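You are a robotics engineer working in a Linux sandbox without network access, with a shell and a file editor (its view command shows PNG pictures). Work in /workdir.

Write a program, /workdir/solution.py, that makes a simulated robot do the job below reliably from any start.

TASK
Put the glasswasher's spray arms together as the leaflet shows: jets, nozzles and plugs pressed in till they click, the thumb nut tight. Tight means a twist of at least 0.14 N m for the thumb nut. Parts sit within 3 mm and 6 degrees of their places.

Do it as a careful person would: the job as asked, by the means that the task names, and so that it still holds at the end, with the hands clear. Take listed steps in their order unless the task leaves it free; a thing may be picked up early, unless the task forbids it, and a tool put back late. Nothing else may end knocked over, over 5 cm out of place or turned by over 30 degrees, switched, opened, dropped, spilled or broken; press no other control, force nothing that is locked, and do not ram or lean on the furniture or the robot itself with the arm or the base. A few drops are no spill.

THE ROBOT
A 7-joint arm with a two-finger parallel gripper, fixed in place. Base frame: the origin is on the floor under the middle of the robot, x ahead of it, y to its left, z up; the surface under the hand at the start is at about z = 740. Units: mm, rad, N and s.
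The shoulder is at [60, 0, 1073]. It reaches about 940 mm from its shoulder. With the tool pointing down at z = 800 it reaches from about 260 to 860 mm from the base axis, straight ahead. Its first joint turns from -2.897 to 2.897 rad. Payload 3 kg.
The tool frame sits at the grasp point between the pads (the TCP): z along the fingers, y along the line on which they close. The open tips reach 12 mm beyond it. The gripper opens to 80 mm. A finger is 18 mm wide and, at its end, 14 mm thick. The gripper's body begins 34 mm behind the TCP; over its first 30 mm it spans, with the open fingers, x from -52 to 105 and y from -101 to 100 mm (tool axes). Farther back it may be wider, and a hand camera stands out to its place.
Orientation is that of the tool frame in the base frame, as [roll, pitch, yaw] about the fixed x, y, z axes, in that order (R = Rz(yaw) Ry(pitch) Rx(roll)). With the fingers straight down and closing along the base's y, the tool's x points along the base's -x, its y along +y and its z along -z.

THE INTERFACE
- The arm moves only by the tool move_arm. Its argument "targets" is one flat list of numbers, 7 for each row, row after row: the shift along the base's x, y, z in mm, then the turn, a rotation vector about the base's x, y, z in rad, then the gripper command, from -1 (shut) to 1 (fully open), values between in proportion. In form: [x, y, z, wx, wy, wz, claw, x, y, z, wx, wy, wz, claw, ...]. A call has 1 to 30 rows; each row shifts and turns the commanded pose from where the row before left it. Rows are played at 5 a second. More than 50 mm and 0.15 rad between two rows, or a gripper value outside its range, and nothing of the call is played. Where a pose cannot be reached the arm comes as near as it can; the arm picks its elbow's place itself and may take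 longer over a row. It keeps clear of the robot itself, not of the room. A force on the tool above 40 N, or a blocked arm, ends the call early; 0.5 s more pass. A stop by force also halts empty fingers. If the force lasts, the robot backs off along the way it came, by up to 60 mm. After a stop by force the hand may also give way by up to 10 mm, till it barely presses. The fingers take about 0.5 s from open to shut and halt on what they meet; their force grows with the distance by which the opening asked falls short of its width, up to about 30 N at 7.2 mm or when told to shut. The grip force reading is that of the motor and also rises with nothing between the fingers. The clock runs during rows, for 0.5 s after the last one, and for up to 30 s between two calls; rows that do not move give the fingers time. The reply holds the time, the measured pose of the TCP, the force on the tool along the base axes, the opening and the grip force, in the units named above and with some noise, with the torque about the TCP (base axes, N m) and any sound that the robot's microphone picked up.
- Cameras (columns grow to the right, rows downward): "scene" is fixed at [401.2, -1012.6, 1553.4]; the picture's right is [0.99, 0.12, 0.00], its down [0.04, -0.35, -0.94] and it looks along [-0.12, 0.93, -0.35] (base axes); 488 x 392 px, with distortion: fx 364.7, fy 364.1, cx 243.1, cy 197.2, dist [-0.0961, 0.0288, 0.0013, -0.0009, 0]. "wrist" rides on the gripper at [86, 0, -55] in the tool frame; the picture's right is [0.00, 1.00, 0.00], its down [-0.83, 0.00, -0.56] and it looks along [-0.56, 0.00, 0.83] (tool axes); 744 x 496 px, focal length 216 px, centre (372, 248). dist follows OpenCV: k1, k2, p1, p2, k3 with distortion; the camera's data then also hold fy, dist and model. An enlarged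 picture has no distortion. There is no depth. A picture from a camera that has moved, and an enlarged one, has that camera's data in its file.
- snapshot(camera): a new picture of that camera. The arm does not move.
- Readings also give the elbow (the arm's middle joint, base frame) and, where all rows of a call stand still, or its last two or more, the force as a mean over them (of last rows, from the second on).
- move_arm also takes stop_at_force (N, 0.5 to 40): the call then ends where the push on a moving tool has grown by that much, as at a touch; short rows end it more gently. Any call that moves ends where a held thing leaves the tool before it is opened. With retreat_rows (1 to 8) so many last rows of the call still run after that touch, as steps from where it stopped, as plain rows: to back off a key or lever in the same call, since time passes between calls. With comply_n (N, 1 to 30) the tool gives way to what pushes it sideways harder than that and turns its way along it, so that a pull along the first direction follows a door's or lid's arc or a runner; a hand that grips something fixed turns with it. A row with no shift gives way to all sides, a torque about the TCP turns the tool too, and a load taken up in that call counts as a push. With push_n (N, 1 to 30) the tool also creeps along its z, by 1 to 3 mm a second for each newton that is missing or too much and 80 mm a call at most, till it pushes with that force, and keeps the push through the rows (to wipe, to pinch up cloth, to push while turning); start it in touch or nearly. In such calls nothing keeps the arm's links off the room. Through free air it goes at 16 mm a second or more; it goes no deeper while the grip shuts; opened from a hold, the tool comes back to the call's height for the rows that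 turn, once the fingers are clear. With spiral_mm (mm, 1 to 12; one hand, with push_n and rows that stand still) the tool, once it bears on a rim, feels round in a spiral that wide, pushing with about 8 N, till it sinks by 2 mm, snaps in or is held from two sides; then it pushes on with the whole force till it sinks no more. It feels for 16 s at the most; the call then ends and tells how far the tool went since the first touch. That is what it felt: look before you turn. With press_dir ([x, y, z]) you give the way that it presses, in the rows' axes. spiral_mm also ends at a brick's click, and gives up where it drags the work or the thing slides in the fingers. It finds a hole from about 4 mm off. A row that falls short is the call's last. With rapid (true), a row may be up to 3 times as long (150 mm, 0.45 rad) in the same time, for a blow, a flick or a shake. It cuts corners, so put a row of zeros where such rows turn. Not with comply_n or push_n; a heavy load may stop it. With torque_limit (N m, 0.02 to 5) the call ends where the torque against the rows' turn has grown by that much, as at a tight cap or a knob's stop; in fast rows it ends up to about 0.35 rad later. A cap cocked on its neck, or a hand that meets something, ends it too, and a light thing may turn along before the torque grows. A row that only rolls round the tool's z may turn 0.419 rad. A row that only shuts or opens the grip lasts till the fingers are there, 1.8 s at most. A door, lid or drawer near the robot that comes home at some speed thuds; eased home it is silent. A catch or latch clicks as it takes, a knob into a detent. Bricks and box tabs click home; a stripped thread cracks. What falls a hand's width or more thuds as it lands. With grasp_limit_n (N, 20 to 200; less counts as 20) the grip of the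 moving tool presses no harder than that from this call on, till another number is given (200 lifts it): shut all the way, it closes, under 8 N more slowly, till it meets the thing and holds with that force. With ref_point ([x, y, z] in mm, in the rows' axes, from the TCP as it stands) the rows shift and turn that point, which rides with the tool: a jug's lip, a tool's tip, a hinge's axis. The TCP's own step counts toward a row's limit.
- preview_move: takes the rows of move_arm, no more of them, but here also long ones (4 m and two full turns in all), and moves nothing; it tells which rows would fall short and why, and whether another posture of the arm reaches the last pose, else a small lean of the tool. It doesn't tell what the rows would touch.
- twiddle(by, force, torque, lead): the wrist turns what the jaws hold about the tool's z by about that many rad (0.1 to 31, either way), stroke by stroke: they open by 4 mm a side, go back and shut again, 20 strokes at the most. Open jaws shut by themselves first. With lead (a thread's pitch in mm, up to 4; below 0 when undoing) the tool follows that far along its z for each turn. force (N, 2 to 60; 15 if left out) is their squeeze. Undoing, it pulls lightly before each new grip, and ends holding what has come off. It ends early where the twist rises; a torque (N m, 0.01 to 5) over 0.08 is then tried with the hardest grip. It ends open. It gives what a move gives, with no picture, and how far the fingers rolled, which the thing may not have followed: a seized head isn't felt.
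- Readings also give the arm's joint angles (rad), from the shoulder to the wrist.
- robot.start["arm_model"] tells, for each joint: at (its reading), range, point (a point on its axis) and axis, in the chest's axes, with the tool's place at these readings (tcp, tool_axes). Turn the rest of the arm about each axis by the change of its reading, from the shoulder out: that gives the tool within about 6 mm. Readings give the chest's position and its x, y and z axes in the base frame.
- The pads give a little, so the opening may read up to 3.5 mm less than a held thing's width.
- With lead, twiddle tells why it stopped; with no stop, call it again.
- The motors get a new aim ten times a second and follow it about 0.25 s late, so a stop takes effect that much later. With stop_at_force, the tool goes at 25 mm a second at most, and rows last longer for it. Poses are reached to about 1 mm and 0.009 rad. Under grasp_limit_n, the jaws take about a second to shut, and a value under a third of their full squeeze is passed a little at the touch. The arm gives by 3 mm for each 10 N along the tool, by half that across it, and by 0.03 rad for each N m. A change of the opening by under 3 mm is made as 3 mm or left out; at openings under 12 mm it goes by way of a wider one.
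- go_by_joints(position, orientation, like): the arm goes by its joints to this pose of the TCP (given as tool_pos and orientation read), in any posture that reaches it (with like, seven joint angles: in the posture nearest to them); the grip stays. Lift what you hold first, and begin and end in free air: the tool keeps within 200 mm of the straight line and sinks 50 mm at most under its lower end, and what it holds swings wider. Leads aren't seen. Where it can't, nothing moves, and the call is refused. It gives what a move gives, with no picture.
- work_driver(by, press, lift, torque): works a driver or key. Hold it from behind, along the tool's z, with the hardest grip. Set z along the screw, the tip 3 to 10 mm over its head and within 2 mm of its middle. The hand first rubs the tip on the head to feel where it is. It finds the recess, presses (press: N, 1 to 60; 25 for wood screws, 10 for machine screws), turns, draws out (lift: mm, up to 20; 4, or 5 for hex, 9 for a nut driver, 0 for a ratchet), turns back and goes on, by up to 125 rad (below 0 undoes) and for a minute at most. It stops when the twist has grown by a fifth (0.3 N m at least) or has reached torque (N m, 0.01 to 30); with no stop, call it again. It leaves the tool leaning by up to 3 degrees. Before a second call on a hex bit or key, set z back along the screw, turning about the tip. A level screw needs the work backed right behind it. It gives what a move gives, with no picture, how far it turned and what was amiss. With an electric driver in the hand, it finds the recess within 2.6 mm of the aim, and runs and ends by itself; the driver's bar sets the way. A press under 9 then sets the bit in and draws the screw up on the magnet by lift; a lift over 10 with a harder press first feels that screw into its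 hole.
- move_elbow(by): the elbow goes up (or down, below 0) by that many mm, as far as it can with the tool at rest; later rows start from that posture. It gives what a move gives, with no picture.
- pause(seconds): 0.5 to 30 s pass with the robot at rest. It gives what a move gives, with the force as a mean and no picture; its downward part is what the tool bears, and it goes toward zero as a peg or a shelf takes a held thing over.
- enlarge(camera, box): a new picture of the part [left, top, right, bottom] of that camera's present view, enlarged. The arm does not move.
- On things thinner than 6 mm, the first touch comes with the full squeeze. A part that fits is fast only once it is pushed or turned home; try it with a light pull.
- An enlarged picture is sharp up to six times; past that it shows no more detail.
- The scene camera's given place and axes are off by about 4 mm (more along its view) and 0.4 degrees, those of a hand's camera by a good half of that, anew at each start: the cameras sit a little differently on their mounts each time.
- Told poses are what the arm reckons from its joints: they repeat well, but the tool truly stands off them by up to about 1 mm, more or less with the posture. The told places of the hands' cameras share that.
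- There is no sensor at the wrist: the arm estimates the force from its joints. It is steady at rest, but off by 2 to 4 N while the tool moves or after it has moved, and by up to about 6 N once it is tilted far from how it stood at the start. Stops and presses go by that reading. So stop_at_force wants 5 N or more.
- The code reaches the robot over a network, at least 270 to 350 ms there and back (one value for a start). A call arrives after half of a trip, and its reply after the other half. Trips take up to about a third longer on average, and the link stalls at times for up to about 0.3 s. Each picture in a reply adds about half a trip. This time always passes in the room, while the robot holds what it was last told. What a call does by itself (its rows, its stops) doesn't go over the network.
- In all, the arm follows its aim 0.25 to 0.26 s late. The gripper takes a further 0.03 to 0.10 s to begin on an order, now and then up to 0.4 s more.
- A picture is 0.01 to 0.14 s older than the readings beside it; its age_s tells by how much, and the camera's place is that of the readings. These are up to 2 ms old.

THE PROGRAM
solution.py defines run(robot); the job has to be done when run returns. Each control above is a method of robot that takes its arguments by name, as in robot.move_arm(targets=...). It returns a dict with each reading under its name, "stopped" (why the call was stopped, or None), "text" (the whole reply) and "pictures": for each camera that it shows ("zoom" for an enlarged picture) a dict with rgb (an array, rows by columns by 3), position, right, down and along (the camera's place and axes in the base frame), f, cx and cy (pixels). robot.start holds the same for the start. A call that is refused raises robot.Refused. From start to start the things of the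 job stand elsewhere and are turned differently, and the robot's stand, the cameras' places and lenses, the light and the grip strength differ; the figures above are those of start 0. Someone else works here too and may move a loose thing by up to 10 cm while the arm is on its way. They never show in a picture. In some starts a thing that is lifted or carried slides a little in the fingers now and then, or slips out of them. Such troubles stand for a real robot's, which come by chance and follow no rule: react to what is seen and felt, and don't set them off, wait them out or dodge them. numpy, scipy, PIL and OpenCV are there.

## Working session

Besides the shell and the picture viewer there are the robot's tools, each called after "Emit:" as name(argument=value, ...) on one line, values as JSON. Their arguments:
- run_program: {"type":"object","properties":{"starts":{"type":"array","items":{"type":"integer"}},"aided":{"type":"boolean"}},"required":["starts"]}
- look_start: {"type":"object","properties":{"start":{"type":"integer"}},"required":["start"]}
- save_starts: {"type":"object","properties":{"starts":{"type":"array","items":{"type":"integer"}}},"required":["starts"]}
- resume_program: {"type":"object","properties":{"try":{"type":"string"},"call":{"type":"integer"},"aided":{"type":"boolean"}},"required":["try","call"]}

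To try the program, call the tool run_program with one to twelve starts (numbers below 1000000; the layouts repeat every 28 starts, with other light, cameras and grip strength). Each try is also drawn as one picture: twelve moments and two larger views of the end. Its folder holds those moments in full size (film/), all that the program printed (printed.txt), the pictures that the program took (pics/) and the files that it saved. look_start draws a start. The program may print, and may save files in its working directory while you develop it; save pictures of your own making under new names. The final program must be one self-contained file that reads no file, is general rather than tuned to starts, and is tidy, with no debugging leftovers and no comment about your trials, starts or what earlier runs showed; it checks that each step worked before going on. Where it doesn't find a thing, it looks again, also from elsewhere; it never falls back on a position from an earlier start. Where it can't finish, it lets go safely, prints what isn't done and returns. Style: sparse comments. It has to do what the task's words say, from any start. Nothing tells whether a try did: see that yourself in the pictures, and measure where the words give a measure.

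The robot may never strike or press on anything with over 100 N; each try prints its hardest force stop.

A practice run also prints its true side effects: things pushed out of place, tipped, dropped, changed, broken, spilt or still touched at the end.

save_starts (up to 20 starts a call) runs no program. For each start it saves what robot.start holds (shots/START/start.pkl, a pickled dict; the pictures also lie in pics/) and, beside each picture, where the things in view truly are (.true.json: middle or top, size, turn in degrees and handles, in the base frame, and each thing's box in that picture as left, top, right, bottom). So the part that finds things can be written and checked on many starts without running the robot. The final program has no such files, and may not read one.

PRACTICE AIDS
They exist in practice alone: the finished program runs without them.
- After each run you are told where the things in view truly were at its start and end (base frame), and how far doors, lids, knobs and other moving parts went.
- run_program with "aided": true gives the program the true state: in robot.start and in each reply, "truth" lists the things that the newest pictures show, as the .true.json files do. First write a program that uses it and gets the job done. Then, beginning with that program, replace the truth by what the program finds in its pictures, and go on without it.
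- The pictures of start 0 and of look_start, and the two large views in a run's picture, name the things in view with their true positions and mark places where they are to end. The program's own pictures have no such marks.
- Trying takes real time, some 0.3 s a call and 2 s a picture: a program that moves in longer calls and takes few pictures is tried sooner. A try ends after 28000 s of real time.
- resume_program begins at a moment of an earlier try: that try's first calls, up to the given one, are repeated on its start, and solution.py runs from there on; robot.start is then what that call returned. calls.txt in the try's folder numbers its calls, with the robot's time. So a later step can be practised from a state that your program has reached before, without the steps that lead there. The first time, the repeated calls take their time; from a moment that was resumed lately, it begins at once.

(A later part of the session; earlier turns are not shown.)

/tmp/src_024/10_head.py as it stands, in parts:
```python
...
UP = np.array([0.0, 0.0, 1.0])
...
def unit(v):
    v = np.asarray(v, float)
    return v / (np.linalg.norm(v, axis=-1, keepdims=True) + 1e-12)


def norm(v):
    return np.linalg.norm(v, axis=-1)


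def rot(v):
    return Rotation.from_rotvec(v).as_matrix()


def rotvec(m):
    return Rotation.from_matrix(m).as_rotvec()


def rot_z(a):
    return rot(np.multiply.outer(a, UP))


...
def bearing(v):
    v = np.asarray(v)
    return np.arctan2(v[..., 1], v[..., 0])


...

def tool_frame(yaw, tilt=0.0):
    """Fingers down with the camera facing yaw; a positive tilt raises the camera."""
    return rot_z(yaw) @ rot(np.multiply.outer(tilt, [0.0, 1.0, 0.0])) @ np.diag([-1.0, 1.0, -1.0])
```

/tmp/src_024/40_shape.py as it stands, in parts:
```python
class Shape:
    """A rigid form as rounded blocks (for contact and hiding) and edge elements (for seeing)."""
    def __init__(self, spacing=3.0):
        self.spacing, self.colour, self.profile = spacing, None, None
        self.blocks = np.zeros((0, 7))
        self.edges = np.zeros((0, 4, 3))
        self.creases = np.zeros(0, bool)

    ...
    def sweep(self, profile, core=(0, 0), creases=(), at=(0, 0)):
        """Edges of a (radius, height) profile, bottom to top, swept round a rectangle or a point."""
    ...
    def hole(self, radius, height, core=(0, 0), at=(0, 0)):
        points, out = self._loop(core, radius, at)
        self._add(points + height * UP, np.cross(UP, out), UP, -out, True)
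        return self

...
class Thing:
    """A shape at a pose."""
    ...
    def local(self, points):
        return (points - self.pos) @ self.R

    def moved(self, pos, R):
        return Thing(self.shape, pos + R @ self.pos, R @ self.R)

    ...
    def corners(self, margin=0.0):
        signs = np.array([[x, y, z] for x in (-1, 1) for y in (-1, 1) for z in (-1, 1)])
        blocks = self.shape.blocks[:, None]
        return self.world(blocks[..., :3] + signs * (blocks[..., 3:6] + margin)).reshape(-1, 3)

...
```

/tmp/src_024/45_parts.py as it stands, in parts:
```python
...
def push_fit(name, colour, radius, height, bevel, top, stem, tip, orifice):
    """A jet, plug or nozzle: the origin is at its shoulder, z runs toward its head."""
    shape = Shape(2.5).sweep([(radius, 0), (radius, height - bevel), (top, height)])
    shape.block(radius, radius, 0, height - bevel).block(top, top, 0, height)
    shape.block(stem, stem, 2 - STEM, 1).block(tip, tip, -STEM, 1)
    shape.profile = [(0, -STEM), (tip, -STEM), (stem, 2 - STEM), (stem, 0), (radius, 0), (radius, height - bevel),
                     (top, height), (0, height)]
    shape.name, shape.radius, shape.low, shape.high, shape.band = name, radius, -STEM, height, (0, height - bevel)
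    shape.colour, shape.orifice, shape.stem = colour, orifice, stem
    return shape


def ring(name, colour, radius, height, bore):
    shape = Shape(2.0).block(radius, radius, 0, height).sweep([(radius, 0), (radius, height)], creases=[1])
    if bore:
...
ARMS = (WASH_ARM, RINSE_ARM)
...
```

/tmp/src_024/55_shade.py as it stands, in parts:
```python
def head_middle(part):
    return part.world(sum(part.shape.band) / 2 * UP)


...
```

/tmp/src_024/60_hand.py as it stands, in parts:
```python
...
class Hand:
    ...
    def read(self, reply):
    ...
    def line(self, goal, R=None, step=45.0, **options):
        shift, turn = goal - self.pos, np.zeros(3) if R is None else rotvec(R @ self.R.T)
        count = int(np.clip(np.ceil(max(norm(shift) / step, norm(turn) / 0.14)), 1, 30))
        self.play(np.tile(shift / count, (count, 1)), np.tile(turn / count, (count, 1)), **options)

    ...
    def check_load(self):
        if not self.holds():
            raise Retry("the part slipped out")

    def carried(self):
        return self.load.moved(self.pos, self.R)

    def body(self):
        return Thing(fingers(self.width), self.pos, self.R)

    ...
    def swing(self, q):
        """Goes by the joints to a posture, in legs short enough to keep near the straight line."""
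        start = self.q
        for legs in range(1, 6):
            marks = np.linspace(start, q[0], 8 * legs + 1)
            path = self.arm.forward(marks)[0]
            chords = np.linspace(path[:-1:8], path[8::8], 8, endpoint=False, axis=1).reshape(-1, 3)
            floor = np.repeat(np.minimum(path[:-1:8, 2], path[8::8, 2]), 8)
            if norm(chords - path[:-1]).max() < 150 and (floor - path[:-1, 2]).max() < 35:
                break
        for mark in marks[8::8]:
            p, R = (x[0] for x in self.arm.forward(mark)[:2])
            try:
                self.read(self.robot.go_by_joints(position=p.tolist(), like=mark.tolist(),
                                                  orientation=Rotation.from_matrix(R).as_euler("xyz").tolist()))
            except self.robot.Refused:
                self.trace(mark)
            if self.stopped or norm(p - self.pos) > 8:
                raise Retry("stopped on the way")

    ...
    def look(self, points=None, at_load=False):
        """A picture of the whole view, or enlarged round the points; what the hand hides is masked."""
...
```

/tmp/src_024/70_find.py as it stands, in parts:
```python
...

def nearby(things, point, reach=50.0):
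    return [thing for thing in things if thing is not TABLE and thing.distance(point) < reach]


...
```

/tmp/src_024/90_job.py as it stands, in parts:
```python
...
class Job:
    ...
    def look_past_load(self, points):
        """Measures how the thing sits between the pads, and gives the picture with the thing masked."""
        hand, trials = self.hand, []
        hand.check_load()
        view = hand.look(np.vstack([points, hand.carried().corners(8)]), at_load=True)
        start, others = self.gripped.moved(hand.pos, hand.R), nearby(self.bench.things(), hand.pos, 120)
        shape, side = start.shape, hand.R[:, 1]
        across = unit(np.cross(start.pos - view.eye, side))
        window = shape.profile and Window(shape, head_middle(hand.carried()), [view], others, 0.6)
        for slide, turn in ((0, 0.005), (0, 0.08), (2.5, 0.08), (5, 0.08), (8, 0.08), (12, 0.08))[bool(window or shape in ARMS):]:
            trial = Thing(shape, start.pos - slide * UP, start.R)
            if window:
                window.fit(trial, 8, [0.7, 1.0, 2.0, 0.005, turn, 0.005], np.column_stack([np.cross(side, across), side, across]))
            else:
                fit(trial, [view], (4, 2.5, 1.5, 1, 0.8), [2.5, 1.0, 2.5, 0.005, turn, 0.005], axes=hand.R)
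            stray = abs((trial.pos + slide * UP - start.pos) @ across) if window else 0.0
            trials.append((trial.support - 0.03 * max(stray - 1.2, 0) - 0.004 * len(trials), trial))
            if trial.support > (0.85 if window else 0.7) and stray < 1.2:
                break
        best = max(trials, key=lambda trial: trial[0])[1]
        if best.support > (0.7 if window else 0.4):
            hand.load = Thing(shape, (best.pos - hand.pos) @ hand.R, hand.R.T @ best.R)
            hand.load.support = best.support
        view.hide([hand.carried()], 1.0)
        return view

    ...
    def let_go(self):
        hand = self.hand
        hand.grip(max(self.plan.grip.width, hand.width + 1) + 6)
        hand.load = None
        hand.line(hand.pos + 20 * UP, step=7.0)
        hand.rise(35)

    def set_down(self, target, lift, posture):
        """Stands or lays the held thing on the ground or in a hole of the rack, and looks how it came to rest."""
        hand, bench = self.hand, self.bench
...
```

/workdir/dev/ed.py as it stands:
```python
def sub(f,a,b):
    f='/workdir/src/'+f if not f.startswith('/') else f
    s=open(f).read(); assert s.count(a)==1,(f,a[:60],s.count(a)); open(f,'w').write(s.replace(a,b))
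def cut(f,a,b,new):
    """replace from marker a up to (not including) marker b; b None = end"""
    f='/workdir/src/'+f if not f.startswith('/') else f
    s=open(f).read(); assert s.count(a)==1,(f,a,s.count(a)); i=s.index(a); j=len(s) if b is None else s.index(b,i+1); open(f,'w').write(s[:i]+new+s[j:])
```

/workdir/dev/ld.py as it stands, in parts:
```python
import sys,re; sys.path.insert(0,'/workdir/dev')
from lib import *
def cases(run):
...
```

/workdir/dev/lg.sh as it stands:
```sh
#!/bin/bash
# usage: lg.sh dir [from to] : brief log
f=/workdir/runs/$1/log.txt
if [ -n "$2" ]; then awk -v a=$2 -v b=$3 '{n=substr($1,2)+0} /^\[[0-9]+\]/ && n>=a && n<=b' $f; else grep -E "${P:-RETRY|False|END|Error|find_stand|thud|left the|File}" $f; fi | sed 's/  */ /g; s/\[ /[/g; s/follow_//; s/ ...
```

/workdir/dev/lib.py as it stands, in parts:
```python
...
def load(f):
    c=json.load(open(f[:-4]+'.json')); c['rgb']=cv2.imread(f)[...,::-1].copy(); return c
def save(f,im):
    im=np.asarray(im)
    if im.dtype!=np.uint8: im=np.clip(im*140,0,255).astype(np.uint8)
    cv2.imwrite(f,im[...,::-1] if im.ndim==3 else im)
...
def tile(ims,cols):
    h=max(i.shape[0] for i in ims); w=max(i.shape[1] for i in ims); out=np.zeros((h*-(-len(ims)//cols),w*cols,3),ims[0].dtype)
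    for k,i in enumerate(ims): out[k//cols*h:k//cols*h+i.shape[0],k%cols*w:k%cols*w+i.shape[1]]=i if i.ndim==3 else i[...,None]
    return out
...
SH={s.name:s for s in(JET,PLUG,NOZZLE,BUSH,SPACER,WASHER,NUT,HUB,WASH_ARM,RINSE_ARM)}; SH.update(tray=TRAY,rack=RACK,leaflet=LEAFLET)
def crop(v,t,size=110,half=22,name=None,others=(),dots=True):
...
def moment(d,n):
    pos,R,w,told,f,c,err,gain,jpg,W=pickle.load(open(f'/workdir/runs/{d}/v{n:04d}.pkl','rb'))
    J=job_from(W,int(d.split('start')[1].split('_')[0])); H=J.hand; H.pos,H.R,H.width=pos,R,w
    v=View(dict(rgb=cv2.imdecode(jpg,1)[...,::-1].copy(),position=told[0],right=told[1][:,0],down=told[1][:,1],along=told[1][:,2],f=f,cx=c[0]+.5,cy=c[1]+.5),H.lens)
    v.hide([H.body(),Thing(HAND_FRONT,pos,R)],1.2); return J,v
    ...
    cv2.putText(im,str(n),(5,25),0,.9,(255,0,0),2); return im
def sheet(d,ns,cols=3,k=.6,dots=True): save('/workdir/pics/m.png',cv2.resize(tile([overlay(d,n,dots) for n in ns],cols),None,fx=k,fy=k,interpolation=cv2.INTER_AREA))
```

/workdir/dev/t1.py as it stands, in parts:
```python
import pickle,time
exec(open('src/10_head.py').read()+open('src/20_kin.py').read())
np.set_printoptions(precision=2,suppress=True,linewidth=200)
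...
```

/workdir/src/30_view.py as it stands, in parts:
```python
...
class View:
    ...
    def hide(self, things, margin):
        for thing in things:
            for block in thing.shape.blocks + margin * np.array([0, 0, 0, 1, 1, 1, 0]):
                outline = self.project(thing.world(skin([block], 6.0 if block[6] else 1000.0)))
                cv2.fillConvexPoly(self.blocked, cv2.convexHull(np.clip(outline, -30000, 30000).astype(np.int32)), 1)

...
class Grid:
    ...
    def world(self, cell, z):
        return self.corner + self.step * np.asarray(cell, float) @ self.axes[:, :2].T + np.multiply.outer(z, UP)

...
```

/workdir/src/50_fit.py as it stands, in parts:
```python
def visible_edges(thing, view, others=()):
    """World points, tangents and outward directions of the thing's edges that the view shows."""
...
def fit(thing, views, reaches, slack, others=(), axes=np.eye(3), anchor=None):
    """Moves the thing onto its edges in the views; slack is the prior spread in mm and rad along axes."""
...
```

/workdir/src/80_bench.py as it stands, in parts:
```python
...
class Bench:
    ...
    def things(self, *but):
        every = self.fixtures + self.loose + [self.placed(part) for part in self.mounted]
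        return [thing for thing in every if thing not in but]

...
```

```bash
cd /workdir && cat > /tmp/e1.py <<'E'
import sys; sys.path.insert(0,'/workdir/dev')
from ed import *
sub('40_shape.py',"self.spacing, self.colour, self.profile = spacing, None, None","self.spacing, self.colour, self.profile, self.close = spacing, None, None, self")
sub('45_parts.py',"""    shape.colour, shape.orifice, shape.stem = colour, orifice, stem
""","""    shape.colour, shape.orifice, shape.stem = colour, orifice, stem
    shape.close = Shape(1.2).sweep(shape.profile[1:-1], creases=[5])
    shape.close.blocks, shape.close.spacing = shape.blocks, 0.6
    if orifice:
        shape.close.hole(orifice, height)
""")
sub('10_head.py','''def tool_frame(''','''def roll_pitch_yaw(R):
    yaw = bearing(R[:, 0])
    rest = rot_z(-yaw) @ R
    return np.array([np.arctan2(-rest[1, 2], rest[1, 1]), np.arctan2(-rest[2, 0], rest[0, 0]), yaw])


def tool_frame(''')
sub('60_hand.py','''                self.read(self.robot.go_by_joints(position=p.tolist(), like=mark.tolist(),
                                                  orientation=Rotation.from_matrix(R).as_euler("xyz").tolist()))
''','''                self.read(self.robot.go_by_joints(position=p.tolist(), orientation=roll_pitch_yaw(R).tolist(),
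                                                  like=mark.tolist()))
''')
sub('70_find.py','''def nearby(''','''def fit_held(start, view, tool, others):
    """The pose of a thing between the pads, where it may have slid down or swung about the closing line."""
    shape, side, trials = start.shape, tool[:, 1], []
    if shape in ARMS:
        axes, slack, reaches, enough = tool, [2.5, 1.0, 2.5, 0.005, 0.08, 0.005], (4, 2.5, 1.5, 1, 0.8), 0.7
    else:
        across = unit(np.cross(head_middle(start) - view.eye, side))
        axes, reaches, enough = np.column_stack([np.cross(side, across), side, across]), (3, 2, 1.2, 0.8, 0.6), 0.86
        slack = [0.1, 1.0, 2.0, 0.005, 0.06 if shape.profile else 0.005, 0.005]
    for turn, shift, slide in itertools.product((0, 0.25, -0.25) if shape.profile else (0,), (0, 1.3, -1.3), (0, 2.5, 5, 8, 12)):
        trial = Thing(shape.close, start.pos + shift * side - slide * UP, rot(turn * side) @ start.R)
        fit(trial, [view], reaches, slack, others, axes)
        stray = (trial.pos + slide * UP - start.pos) @ axes[:, 2] * (shape not in ARMS)
        swing = norm(rotvec(trial.R @ start.R.T))
        trials.append((trial.support - 0.003 * (stray ** 2 + slide) - 0.1 * swing - 0.01 * abs(shift), trial))
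        if trials[-1][0] > enough:
            break
    best = max(trials, key=lambda trial: trial[0])[1]
    shown = [len(visible_edges(best, view, things)[0]) for things in (others, ())]
    return best if best.support > (0.55 if shape.profile else 0.4) and shown[0] > 0.5 * shown[1] else None


def nearby(''')
cut('90_job.py','''        hand, trials = self.hand, []
        hand.check_load()''','''        view.hide([hand.carried()], 1.0)''','''        hand = self.hand
        hand.check_load()
        view = hand.look(np.vstack([points, hand.carried().corners(8)]), at_load=True)
        seen = fit_held(self.gripped.moved(hand.pos, hand.R), view, hand.R, nearby(self.bench.things(), hand.pos, 120))
        if seen:
            hand.load = Thing(hand.load.shape, (seen.pos - hand.pos) @ hand.R, hand.R.T @ seen.R)
            hand.load.support = seen.support
''')
E
python3 /tmp/e1.py && cat > dev/ld3.py <<'E'
import sys,re; sys.path.insert(0,'/workdir/dev')
from ld import *
out=[]
for k0,c in enumerate(cases(sys.argv[1])):
    if k0%2!=int(sys.argv[2]): continue
    sh=SH[c.name]
    g=moment(c.d,c.looks[0])[0].hand.load
    for k,n in enumerate(c.looks[:2]):
        J,v=moment(c.d,n); H=J.hand; start=g.moved(H.pos,H.R); t0=time.process_time()
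        t=fit_held(start,v,H.R,nearby(J.bench.things(),H.pos,120)); dt=time.process_time()-t0
        r=[0]*6 if t is None else [t.support,*((t.pos-start.pos)@H.R),np.degrees(rotvec(t.R@start.R.T)@H.R[:,1]),dt]
        out.append((c.d,c.name,c.t,c.tilt,n,k,c.res[0],np.array(r)))
pickle.dump(out,open(f'/tmp/ld3_{sys.argv[2]}.pkl','wb'))
E
export OMP_NUM_THREADS=1; (python3 dev/ld3.py 024 0 & python3 dev/ld3.py 024 1; wait); python3 - <<'E'
import pickle,numpy as np
np.set_printoptions(precision=2,suppress=True,linewidth=200)
o=sorted(pickle.load(open('/tmp/ld3_0.pkl','rb'))+pickle.load(open('/tmp/ld3_1.pkl','rb')),key=lambda x:(x[0],x[4]))
for nm in sorted({x[1] for x in o}):
    R=np.array([x[7] for x in o if x[1]==nm]); print(nm,len(R),'none',(R[:,0]==0).sum(),'med',np.median(R,0),'sd',R.std(0),'s10',np.percentile(R[:,0],10))
for a,b in zip(o,o[1:]):
    if a[5]==0 and b[5]==1 and a[1].split()[-1]!='arm':
        if not a[6] or min(a[7][0],b[7][0])<.72 or np.abs(a[7][1:4]-b[7][1:4]).max()>1.3 or np.abs(b[7][1:4]).max()>3: print(a[0][-2:],a[4],a[1].split()[-1],a[2],a[3],a[6],a[7][:5],b[7][:5])
E
```

```text
arm spacer 22 none 0 med [ 0.8  -0.06  0.04  0.01 -0.02  0.13] sd [0.08 0.6  0.65 0.65 0.02 0.06] s10 0.7012686669826508
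bearing bush 24 none 0 med [ 0.97 -0.51  0.1   0.3   0.    0.02] sd [0.07 1.08 0.86 0.93 0.04 0.05] s10 0.8553063809871674
end plug 44 none 1 med [ 0.95 -0.58 -0.4  -0.45  1.53  0.03] sd [0.17 0.8  0.8  0.97 4.61 0.21] s10 0.7371451139450074
rinse arm 22 none 0 med [ 0.96 -0.74 -0.37  0.57 -0.15  0.02] sd [0.06 0.79 0.76 1.63 0.44 0.01] s10 0.9285038769245147
rinse nozzle 92 none 0 med [ 0.98 -0.11 -0.35 -0.07  0.6   0.02] sd [0.03 1.01 0.71 0.77 0.92 0.04] s10 0.9386616706848144
thrust washer 20 none 0 med [ 0.93 -0.3  -0.11 -0.03  0.03  0.02] sd [0.06 0.65 0.68 0.63 0.03 0.04] s10 0.8767043352127075
thumb nut 20 none 0 med [ 0.86 -0.73 -0.21  0.57  0.01  0.11] sd [0.06 0.53 0.71 0.84 0.02 0.06] s10 0.7691386282444
wash arm 24 none 0 med [ 0.92 -0.16  0.22  0.75 -0.17  0.03] sd [0.06 0.68 0.49 1.44 0.55 0.01] s10 0.8482646703720093
wash jet 150 none 8 med [ 0.96 -0.04 -0.28 -0.03  0.81  0.02] sd [0.22 0.52 0.72 0.72 1.72 0.11] s10 0.8776597619056702
40 50 bush 0 45 False [ 0.65 -0.14 -1.42 -0.21  0.  ] [ 0.85  0.21 -1.45  0.3  -0.01]
40 315 jet 19 0 False [ 0.73  0.69 -1.02  3.4  17.32] [0 0 0 0 0]
40 444 jet 0 12 False [ 0.93 -0.46 -0.89 -0.68  0.82] [ 0.9  -0.36 -0.83 -0.53  0.49]
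40 604 plug 0 0 True [0 0 0 0 0] [ 0.61 -0.83 -0.29  1.71 -6.05]
40 657 spacer 0 45 True [ 0.67 -0.08 -0.16 -0.12  0.  ] [ 0.82 -0.05 -0.04 -0.09 -0.  ]
40 785 nozzle 90 76 False [ 0.99 -1.7  -0.75 -2.39 -1.01] [ 0.97 -1.58 -0.99 -2.23 -1.25]
41 29 bush 0 45 True [ 0.94 -1.76  0.85  1.76  0.  ] [0.98 0.14 0.32 0.21 0.02]
41 286 plug 90 68 True [ 1.   -3.34 -0.3  -0.47 -1.95] [ 1.   -3.19 -0.32 -0.25 -1.36]
41 352 plug 90 68 True [ 0.91  0.65 -0.08  0.93 -1.52] [ 0.97 -1.68  0.04  1.76 -1.63]
42 252 jet 0 0 True [ 0.97  0.02 -0.61  0.02  0.97] [0 0 0 0 0]
42 285 jet 0 12 False [0.9  0.52 0.44 0.84 0.75] [0.92 0.85 0.51 1.39 1.81]
43 175 jet 0 12 False [ 0.88 -1.04  0.25 -1.43  2.46] [ 0.91 -1.05  0.27 -1.45  2.03]
43 309 plug 0 0 True [  0.69  -1.33   1.5   -1.89 -14.5 ] [  0.83  -1.51   1.96  -2.14 -14.74]
43 465 nozzle 90 76 True [ 0.99 -0.93  1.16 -1.35  1.56] [ 0.99 -3.04  1.33 -0.26  0.79]
43 533 nozzle 91 68 True [ 0.89 -5.46 -0.26  0.76  3.48] [ 0.89 -5.33 -0.29  0.97  3.16]
44 653 nut 0 0 True [ 0.63 -1.54 -0.09  0.49  0.  ] [ 0.75 -0.43 -0.81 -0.57  0.02]
45 79 jet 0 12 False [ 0.96 -1.04 -0.45 -1.54  1.03] [ 0.98 -0.97 -0.52 -1.43  1.54]
45 176 jet 0 0 False [0.93 0.83 0.13 1.04 0.94] [0 0 0 0 0]
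46 78 jet 89 84 False [ 1.   -1.7   0.78  1.43  1.16] [ 0.89 -0.18  0.77 -0.26 -0.71]
46 277 jet 0 0 True [ 0.95 -0.02  0.35 -0.01  0.46] [0 0 0 0 0]
46 483 plug 0 0 False [ 0.76 -0.68 -1.47 -0.95  2.47] [  0.76  -0.98   0.02  -1.36 -14.09]
46 595 nozzle 91 76 True [ 1.   -1.82 -0.74  1.47  0.43] [ 0.96  0.29 -0.88  0.41  0.62]
47 180 jet 0 0 False [ 0.97 -0.38  0.6  -0.52  1.54] [0 0 0 0 0]
47 250 jet 0 0 False [ 0.97  0.57  0.71  0.8  -0.09] [0.97 0.8  0.57 1.1  1.5 ]
48 138 jet 0 0 True [ 0.95  0.18 -0.38  0.22  0.78] [0 0 0 0 0]
48 173 jet 0 0 True [ 0.92 -0.12  0.77 -0.16  0.44] [0 0 0 0 0]
48 351 spacer 0 39 True [ 0.76 -0.29 -0.49 -0.37 -0.02] [ 0.79 -1.98 -0.46  1.43 -0.02]
49 79 jet 90 76 True [ 1.   -1.39  1.4  -1.91 -0.69] [ 0.94 -3.11  1.01 -0.32  0.33]
49 395 spacer 0 39 True [ 0.69  0.08  0.39  0.1  -0.01] [0.7  0.24 0.31 0.31 0.02]
49 469 nozzle 92 68 True [ 1.   -1.38  0.32 -1.81  0.88] [ 0.92 -2.87  0.46  0.24  2.12]
51 29 bush 0 39 True [ 0.96 -1.47 -1.35  2.08 -0.02] [ 0.94  0.29 -1.53  0.41 -0.  ]
51 205 jet 0 0 True [ 0.95  0.49 -0.95  0.67  0.86] [0 0 0 0 0]
51 272 plug 0 0 True [ 0.87 -0.8  -0.74  1.4   4.55] [ 0.89 -0.14 -0.79 -0.19  1.81]
51 596 nut 0 0 True [ 0.83 -1.41 -1.43  2.95  0.02] [ 0.77 -0.06 -0.61 -0.08  0.01]
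```

```bash
cd /workdir && cat > /tmp/v.py <<'E'
import sys,re; sys.path.insert(0,'/workdir/dev')
from ld import *
want={(43,309),(46,483),(40,604),(40,315),(43,533)}; ims=[]
for c in cases('024'):
    if (int(c.d[-2:]),c.looks[0]) in want:
        g=moment(c.d,c.looks[0])[0].hand.load
        for n in c.looks[:2]:
            J,v=moment(c.d,n); H=J.hand; start=g.moved(H.pos,H.R); t=fit_held(start,v,H.R,nearby(J.bench.things(),H.pos,120))
            tt=Thing(start.shape.close,*( (t.pos,t.R) if t else (start.pos,start.R))); tt.shape.band=start.shape.band; tt.shape.colour=start.shape.colour
            im=crop(v,tt,260,24); cv2.putText(im,f'{c.d[-2:]}@{n}',(3,15),0,.5,(255,0,0),1); ims.append(im)
save('pics/m.png',tile(ims,4))
E
python3 /tmp/v.py
```

```text
(no output)
```

View /workdir/pics/m.png

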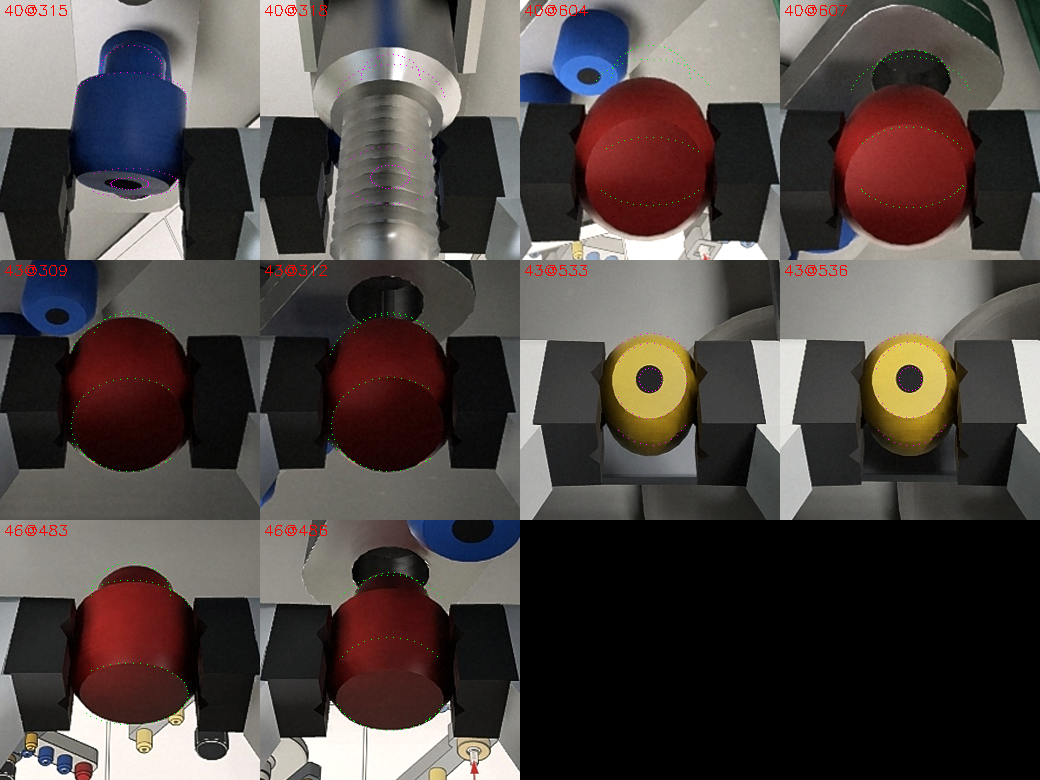

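```bash
cd /workdir && cat > /tmp/e2.py <<'E'
import sys; sys.path.insert(0,'/workdir/dev')
from ed import *
cut('70_find.py','def fit_held(','def nearby(','''def fit_held(start, view, tool, others):
    """The pose of a thing between the pads, where it may have slid down or swung about the closing line."""
    shape, side, trials = start.shape, tool[:, 1], []
    if shape in ARMS:
        pivot, axes, slack, enough = start.pos, tool, [2.5, 1.0, 2.5, 0.005, 0.08, 0.005], 0.7
    else:
        pivot, slack, enough = head_middle(start), [0.1, 1.0, 2.0, 0.005, 0.1 if shape.profile else 0.005, 0.005], 0.86
        across = unit(np.cross(pivot - view.eye, side))
        axes = np.column_stack([np.cross(side, across), side, across])
    swings = (0, 0.2, -0.2, 0.4, -0.4) if shape.profile else (0,)
    for slide, shift, swing in itertools.product((0, 2.5, 5, 8, 12), (0, 1.3, -1.3), swings):
        guess = start.moved(-pivot, np.eye(3)).moved(pivot + shift * side - slide * UP, rot(swing * side))
        trial = fit(Thing(shape.close, guess.pos, guess.R), [view], (3, 2, 1.2, 0.8, 0.6), slack, others, axes)
        stray = (trial.world(start.local(pivot)) + slide * UP - pivot) @ axes[:, 2] * (shape not in ARMS)
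        doubt = 0.003 * (stray ** 2 + slide) + 0.1 * norm(rotvec(trial.R @ start.R.T)) + 0.01 * abs(shift)
        trials.append((trial.support - doubt, trial))
        if trial.support - doubt > enough:
            break
    best = max(trials, key=lambda trial: trial[0])[1]
    shown, whole = (len(visible_edges(best, view, things)[0]) for things in (others, ()))
    return best if best.support > (0.55 if shape.profile else 0.4) and shown > 0.5 * whole else None


''')
E
python3 /tmp/e2.py; python3 /tmp/v.py; export OMP_NUM_THREADS=1; (python3 dev/ld3.py 024 0 & python3 dev/ld3.py 024 1; wait); cat > /tmp/ld3s.py <<'E'
import pickle,numpy as np
np.set_printoptions(precision=2,suppress=True,linewidth=200)
o=sorted(pickle.load(open('/tmp/ld3_0.pkl','rb'))+pickle.load(open('/tmp/ld3_1.pkl','rb')),key=lambda x:(x[0],x[4]))
for nm in sorted({x[1] for x in o}):
    R=np.array([x[7] for x in o if x[1]==nm]); print(nm,len(R),'none',(R[:,0]==0).sum(),'med',np.median(R,0),'sd',R.std(0),'s10',np.percentile(R[:,0],10).round(2))
for a,b in zip(o,o[1:]):
    if a[5]==0 and b[5]==1 and a[1].split()[-1]!='arm' and b[7][0]:
        if not a[6] or min(a[7][0],b[7][0])<.72 or np.abs(a[7][1:4]-b[7][1:4]).max()>1.3 or np.abs(b[7][1:4]).max()>3 or abs(b[7][4])>4: print(a[0][-2:],a[4],a[1].split()[-1],a[2],a[3],a[6],a[7][:5],b[7][:5])
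E
python3 /tmp/ld3s.py
```

```text
arm spacer 22 none 0 med [ 0.8  -0.06  0.04  0.01 -0.02  0.19] sd [0.08 0.6  0.65 0.65 0.02 0.07] s10 0.7
bearing bush 24 none 0 med [ 0.97 -0.51  0.1   0.3   0.    0.02] sd [0.07 1.08 0.86 0.93 0.04 0.05] s10 0.86
end plug 44 none 1 med [ 0.95 -0.24 -0.4  -0.57  2.02  0.03] sd [0.16 0.94 0.84 0.75 4.78 0.42] s10 0.77
rinse arm 22 none 0 med [ 0.96 -0.77 -0.36  0.58 -0.16  0.02] sd [0.06 0.78 0.76 1.63 0.44 0.01] s10 0.93
rinse nozzle 92 none 0 med [ 0.98 -0.11 -0.36 -0.11  0.66  0.02] sd [0.02 0.72 0.72 0.77 1.26 0.04] s10 0.95
thrust washer 20 none 0 med [ 0.93 -0.3  -0.11 -0.1   0.03  0.02] sd [0.06 0.62 0.68 0.61 0.03 0.05] s10 0.88
thumb nut 20 none 0 med [ 0.86 -0.73 -0.21  0.57  0.01  0.15] sd [0.06 0.53 0.71 0.84 0.02 0.06] s10 0.77
wash arm 24 none 0 med [ 0.92 -0.15  0.22  0.83 -0.18  0.03] sd [0.06 0.66 0.49 1.44 0.62 0.01] s10 0.88
wash jet 150 none 8 med [ 0.96 -0.03 -0.28 -0.03  0.89  0.03] sd [0.22 0.48 0.72 0.7  1.89 0.15] s10 0.88
40 50 bush 0 45 False [ 0.65 -0.14 -1.42 -0.21  0.  ] [ 0.85  0.21 -1.45  0.3  -0.01]
40 444 jet 0 12 False [ 0.93 -0.44 -0.89 -0.65  0.98] [ 0.91 -0.35 -0.82 -0.52  0.58]
40 604 plug 0 0 True [0 0 0 0 0] [ 0.64  0.38 -0.44  0.52 -7.35]
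40 657 spacer 0 45 True [ 0.67 -0.08 -0.16 -0.12  0.  ] [ 0.82 -0.05 -0.04 -0.09 -0.  ]
40 785 nozzle 90 76 False [ 0.94 -1.71 -0.75 -2.4  -1.09] [ 0.97 -1.59 -0.99 -2.25 -1.36]
41 29 bush 0 45 True [ 0.94 -1.76  0.85  1.76  0.  ] [0.98 0.14 0.32 0.21 0.02]
41 286 plug 90 68 True [ 1.   -3.35 -0.3  -0.48 -2.06] [ 1.   -3.21 -0.34 -0.28 -1.67]
42 162 jet 38 33 True [ 1.   -0.27  0.24 -0.43 -3.29] [ 1.   -0.67 -0.28 -1.07 -4.04]
42 285 jet 0 12 False [0.9  0.53 0.43 0.86 0.81] [0.93 0.88 0.51 1.44 2.09]
43 175 jet 0 12 False [ 0.86 -1.02  0.25 -1.41  2.61] [ 0.9  -1.02  0.33 -1.41  2.26]
43 309 plug 0 0 True [  0.77  -2.21   1.41  -1.46 -14.72] [  0.91  -3.14   1.79  -1.42 -16.15]
43 533 nozzle 91 68 True [ 0.97 -3.29 -0.36  0.    5.95] [ 1.   -3.05 -0.37  0.35  6.08]
44 76 jet 40 0 True [ 0.98  0.09 -0.27  0.13  4.1 ] [ 0.99  0.1  -0.03  0.14  4.22]
44 653 nut 0 0 True [ 0.63 -1.54 -0.09  0.49  0.  ] [ 0.75 -0.43 -0.81 -0.57  0.02]
45 79 jet 0 12 False [ 0.96 -1.04 -0.45 -1.53  1.08] [ 0.98 -0.96 -0.52 -1.41  1.64]
46 78 jet 89 84 False [ 1.   -0.07  0.8   0.79  3.19] [ 0.89 -0.19  0.77 -0.27 -0.77]
46 448 plug 90 68 True [ 0.96  0.25 -1.05  0.65  4.39] [ 1.    0.72 -1.12  1.3   9.77]
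46 483 plug 0 0 False [ 0.75 -0.67 -1.46 -0.93  2.66] [ 0.8   0.24  0.62 -1.56  4.43]
46 595 nozzle 91 76 True [ 1.   -1.81 -0.74  1.47  0.48] [ 0.96  0.29 -0.88  0.41  0.65]
47 250 jet 0 0 False [0.97 0.6  0.73 0.84 0.18] [0.96 0.81 0.57 1.12 1.65]
48 279 plug 0 0 True [ 0.78  0.58 -0.4  -1.05  4.71] [ 0.76  0.59 -0.43 -1.03  4.53]
48 351 spacer 0 39 True [ 0.76 -0.29 -0.49 -0.37 -0.02] [ 0.79 -1.98 -0.46  1.43 -0.02]
49 331 plug 91 84 True [ 0.92 -0.83 -1.52 -1.16 -4.82] [ 0.94 -0.88 -1.34 -1.24 -4.68]
49 395 spacer 0 39 True [ 0.69  0.08  0.39  0.1  -0.01] [0.7  0.24 0.31 0.31 0.02]
50 379 plug 90 68 True [ 1.    0.76 -0.67  1.36  9.88] [ 0.99  0.46 -0.38  0.95  6.71]
51 29 bush 0 39 True [ 0.96 -1.47 -1.35  2.08 -0.02] [ 0.94  0.29 -1.53  0.41 -0.  ]
51 596 nut 0 0 True [ 0.83 -1.41 -1.43  2.95  0.02] [ 0.77 -0.06 -0.61 -0.08  0.01]
```

View /workdir/pics/m.png

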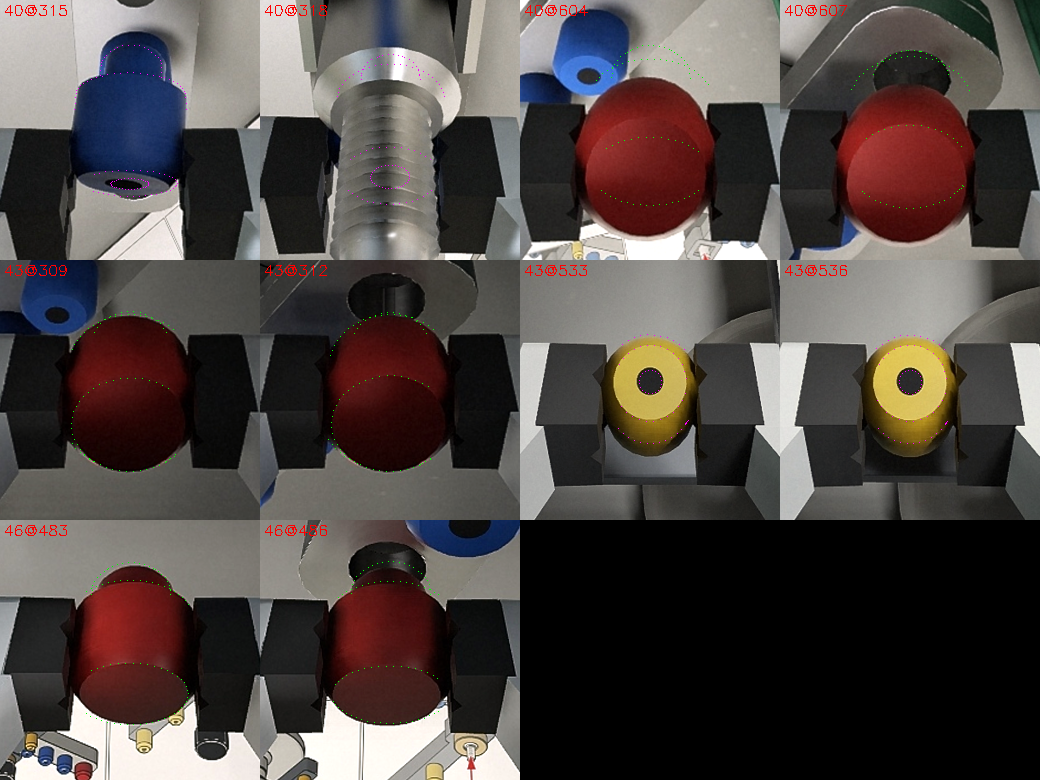

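```bash
cd /workdir && cat > /tmp/e3.py <<'E'
import sys; sys.path.insert(0,'/workdir/dev')
from ed import *
cut('70_find.py','def fit_held(','def nearby(','''def fit_held(start, view, jaws, others):
    """The pose of a thing between the pads, where it may have slid down or swung about the closing line."""
    shape, side, trials = start.shape, jaws.R[:, 1], []
    if shape in ARMS:
        pivot, axes, shifts, enough = start.pos, jaws.R, [2.5, 1.0, 2.5], 0.7
    else:
        line = start.world(np.outer(np.linspace(*shape.band, 12), UP))
        x, _, z = jaws.local(line).T
        pivot = np.average(line, 0, 0.01 + ((np.abs(x) < 9) & (z < 12)))
        across = unit(np.cross(pivot - view.eye, side))
        axes, shifts, enough = np.column_stack([np.cross(side, across), side, across]), [0.1, 1.0, 2.0], 0.86
    swings = (0, 0.2, -0.2, 0.4, -0.4, 0.6, -0.6) if shape.profile else (0,)
    for slide, shift, swing in itertools.product((0, 2.5, 5, 8, 12), (0, 1.3, -1.3), swings):
        guess = start.moved(-pivot, np.eye(3)).moved(pivot + shift * side - slide * UP, rot(swing * side))
        turns = [0.005, 0.08 if swing or shape in ARMS else 0.04 if shape.profile else 0.005, 0.005]
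        trial = fit(Thing(shape.close, guess.pos, guess.R), [view], (3, 2, 1.2, 0.8, 0.6), shifts + turns, others, axes)
        stray = (trial.world(start.local(pivot)) + slide * UP - pivot) @ axes[:, 2] * (shape not in ARMS)
        doubt = 0.003 * (stray ** 2 + slide) + 0.1 * norm(rotvec(trial.R @ start.R.T)) + 0.01 * abs(shift)
        trials.append((trial.support - doubt, trial))
        if trial.support - doubt > enough:
            break
    best = max(trials, key=lambda trial: trial[0])[1]
    shown, whole = (len(visible_edges(best, view, things)[0]) for things in (others, ()))
    return best if best.support > (0.55 if shape.profile else 0.4) and shown > 0.5 * whole else None


''')
sub('90_job.py','view, hand.R, nearby(','view, hand.body(), nearby(')
sub('/tmp/v.py','v,H.R,','v,H.body(),'); sub('/workdir/dev/ld3.py','v,H.R,','v,H.body(),')
E
python3 /tmp/e3.py; python3 /tmp/v.py; export OMP_NUM_THREADS=1; (python3 dev/ld3.py 024 0 & python3 dev/ld3.py 024 1; wait); python3 /tmp/ld3s.py; dev/lg.sh 024_start40 590 640 | head -30
```

```text
arm spacer 22 none 0 med [ 0.8  -0.06  0.04  0.   -0.02  0.19] sd [0.08 0.6  0.66 0.66 0.02 0.09] s10 0.71
bearing bush 24 none 0 med [ 0.97 -0.51  0.11  0.29  0.    0.02] sd [0.08 1.07 0.86 0.93 0.04 0.05] s10 0.84
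end plug 44 none 0 med [ 0.95 -0.49 -0.41 -0.66  1.65  0.03] sd [0.09 1.29 0.78 0.94 6.74 0.42] s10 0.75
rinse arm 22 none 0 med [ 0.96 -0.77 -0.36  0.58 -0.16  0.02] sd [0.06 0.78 0.76 1.63 0.44 0.02] s10 0.93
rinse nozzle 92 none 0 med [ 0.98 -0.11 -0.36 -0.11  0.5   0.02] sd [0.03 0.96 0.72 0.79 0.72 0.12] s10 0.94
thrust washer 20 none 0 med [ 0.92 -0.31 -0.11 -0.04  0.03  0.02] sd [0.05 0.63 0.68 0.64 0.03 0.04] s10 0.89
thumb nut 20 none 0 med [ 0.86 -0.55 -0.21  0.44  0.01  0.1 ] sd [0.07 0.49 0.74 0.86 0.02 0.06] s10 0.77
wash arm 24 none 0 med [ 0.92 -0.15  0.22  0.83 -0.18  0.02] sd [0.06 0.66 0.49 1.44 0.62 0.01] s10 0.88
wash jet 150 none 8 med [ 0.96 -0.04 -0.29 -0.05  0.72  0.02] sd [0.22 0.65 0.72 0.68 2.83 0.14] s10 0.88
40 50 bush 0 45 False [ 0.65 -0.14 -1.42 -0.21  0.  ] [ 0.85  0.21 -1.45  0.3  -0.01]
40 444 jet 0 12 False [ 0.92 -0.47 -0.9  -0.71  0.67] [ 0.89 -0.36 -0.83 -0.55  0.42]
40 604 plug 0 0 True [  0.7   -5.18  -0.44  -3.48 -27.99] [ 0.6   1.08 -0.26 -0.91 10.13]
40 657 spacer 0 45 True [ 0.67 -0.08 -0.16 -0.12  0.  ] [ 0.82 -0.05 -0.04 -0.09 -0.  ]
40 785 nozzle 90 76 False [ 0.99 -1.68 -0.75 -2.36 -0.87] [ 0.98 -1.57 -0.99 -2.2  -1.11]
41 29 bush 0 45 True [ 0.94 -1.76  0.85  1.76  0.  ] [0.98 0.14 0.32 0.21 0.02]
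41 286 plug 90 68 True [ 1.   -3.33 -0.28 -0.45 -1.64] [ 1.   -3.15 -0.31 -0.19 -0.74]
41 352 plug 90 68 True [ 0.91  0.66 -0.09  0.95 -1.38] [ 0.97 -1.64  0.06  1.82 -1.31]
42 285 jet 0 12 False [0.89 0.5  0.44 0.84 0.68] [0.94 0.77 0.5  1.29 1.26]
43 175 jet 0 12 False [ 0.9  -1.05  0.25 -1.47  2.19] [ 0.95 -1.09  0.27 -1.52  1.55]
43 309 plug 0 0 True [  0.87  -3.29   1.15  -1.09 -16.77] [  0.92  -3.42   1.74  -1.27 -16.32]
43 533 nozzle 91 68 True [ 0.97 -5.7  -0.53  0.45  1.97] [ 0.93 -5.43 -0.31  0.84  2.13]
44 653 nut 0 0 True [ 0.58 -0.13  0.17 -0.19 -0.  ] [ 0.73 -0.41 -0.81 -0.58  0.02]
45 79 jet 0 12 False [ 0.96 -1.04 -0.45 -1.56  0.92] [ 0.98 -0.97 -0.52 -1.46  1.39]
46 78 jet 89 84 False [ 1.   -0.09  0.8   0.84  3.37] [ 0.89 -0.17  0.77 -0.25 -0.62]
46 448 plug 90 68 True [ 0.9   0.97 -0.94  1.66 11.81] [ 0.98  0.75 -1.11  1.37 10.18]
46 483 plug 0 0 False [ 0.75 -0.7  -1.48 -0.98  2.12] [ 0.71 -0.92  0.65 -1.3   2.  ]
46 595 nozzle 91 76 True [ 1.   -1.82 -0.75  1.46  0.36] [ 0.96  0.28 -0.88  0.4   0.57]
47 250 jet 0 0 False [ 0.96  0.55  0.7   0.78 -0.19] [0.99 0.76 0.57 1.07 1.26]
48 279 plug 0 0 True [ 0.72  1.39 -0.5  -0.63  7.84] [ 0.75  0.92 -0.41 -1.28  4.62]
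48 351 spacer 0 39 True [ 0.76 -0.28 -0.49 -0.37 -0.02] [ 0.8  -1.97 -0.46  1.43 -0.02]
49 395 spacer 0 39 True [ 0.69  0.07  0.39  0.09 -0.01] [ 0.71  0.44  0.64  0.59 -0.03]
50 379 plug 90 68 True [ 1.    0.79 -0.68  1.42 10.22] [ 0.99  0.45 -0.38  0.97  6.84]
51 29 bush 0 39 True [ 0.96 -1.47 -1.35  2.08 -0.02] [ 0.94  0.29 -1.53  0.41 -0.  ]
51 596 nut 0 0 True [ 0.83 -1.37 -1.44  2.94  0.02] [ 0.77 -0.05 -0.61 -0.08  0.01]
[591] press_home: True plug [139. 0.] 
[591] next_plan: clock 1110.4 plug [711.7 73.7 752.3] t0 s0.91 cost 0.20 w24 tilts 0/0 held [3. 0. 14.] lift 1.0 seat [-139. 0.] at [343. 547. 808.] 
[594] loose: True d[-2.37 -1.78 -0.02] a0.0 s0.93 
[596] loose: True d[0.24 -0.47 0.22] a0.0 s0.88 
[600] take: w22.6 
[604] load: d[-2.86 -0.22 -2.83] r-6.3 s0.92 
[604] stand: True d[0.2 1.75 0.89] r[-0.09 -0.06 -0.18] s0.88 
[607] load: d[-2. -0.42 -2.2 ] r-1.6 s0.86 
[607] stand: True d[0.32 0. 0.01] r[-0.05 -0.08 -0.11] s0.87 
[609] load: d[-2.82 -0.34 -2.74] r-6.3 s0.94 
[609] stand: True d[-0.16 0. 0.11] r[0.02 0.01 0.03] s0.88 
[611] load: d[-2.07 -0.46 -2.19] r-2.2 s0.90 
[611] stand: True d[-0.03 -0.02 -0.15] r[-0.04 0.04 0. ] s0.87 
[613] load: d[-2.8 -0.43 -2.77] r-5.8 s0.94 
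[613] stand: True d[0.11 -0.01 0.05] r[0.05 -0.02 0.02] s0.86 
[615] load: d[-2.05 -0.15 -2.35] r-1.2 s0.85 
[615] stand: True d[0.07 0.06 0.01] r[-0.02 -0.03 -0.05] s0.87 
[617] load: d[-2.91 0.13 -2.87] r-6.8 s0.92 
[617] stand: True d[0.01 -0.03 0.04] r[0. 0. 0.02] s0.87 
[619] load: d[-2.16 -0.48 -2.23] r-2.9 s0.90 
[619] stand: True d[-0.29 0. -0.08] r[-0.03 0.05 0.01] s0.88 
[620] RETRY in bring: the plug does not go into its place | [344.3 549.6 875. ] w22.6 None
[622] load: d[-2.41 -0.3 -2.57] r-3.2 s0.88 
[622] stand: True d[0.06 0.07 0.3 ] r[0.11 0.02 0.08] s0.88 
[625] load: d[-2.64 -0.4 -2.73] r-4.3 s0.92 
[625] stand: True d[0.16 -0. -0.07] r[-0.04 -0.05 -0.06] s0.88 
[627] lower_in: True (0, 0) height 1.5 F[-2.4 1. 4.6] 
[632] stand: True d[0.13 -0.28 -0.05] r[0.02 0.12 0.91] s0.82 
[632] seated: True plug [343.5 547.2 809.4] t0 s0.94 d[0.11 0.04 0.02] 
```

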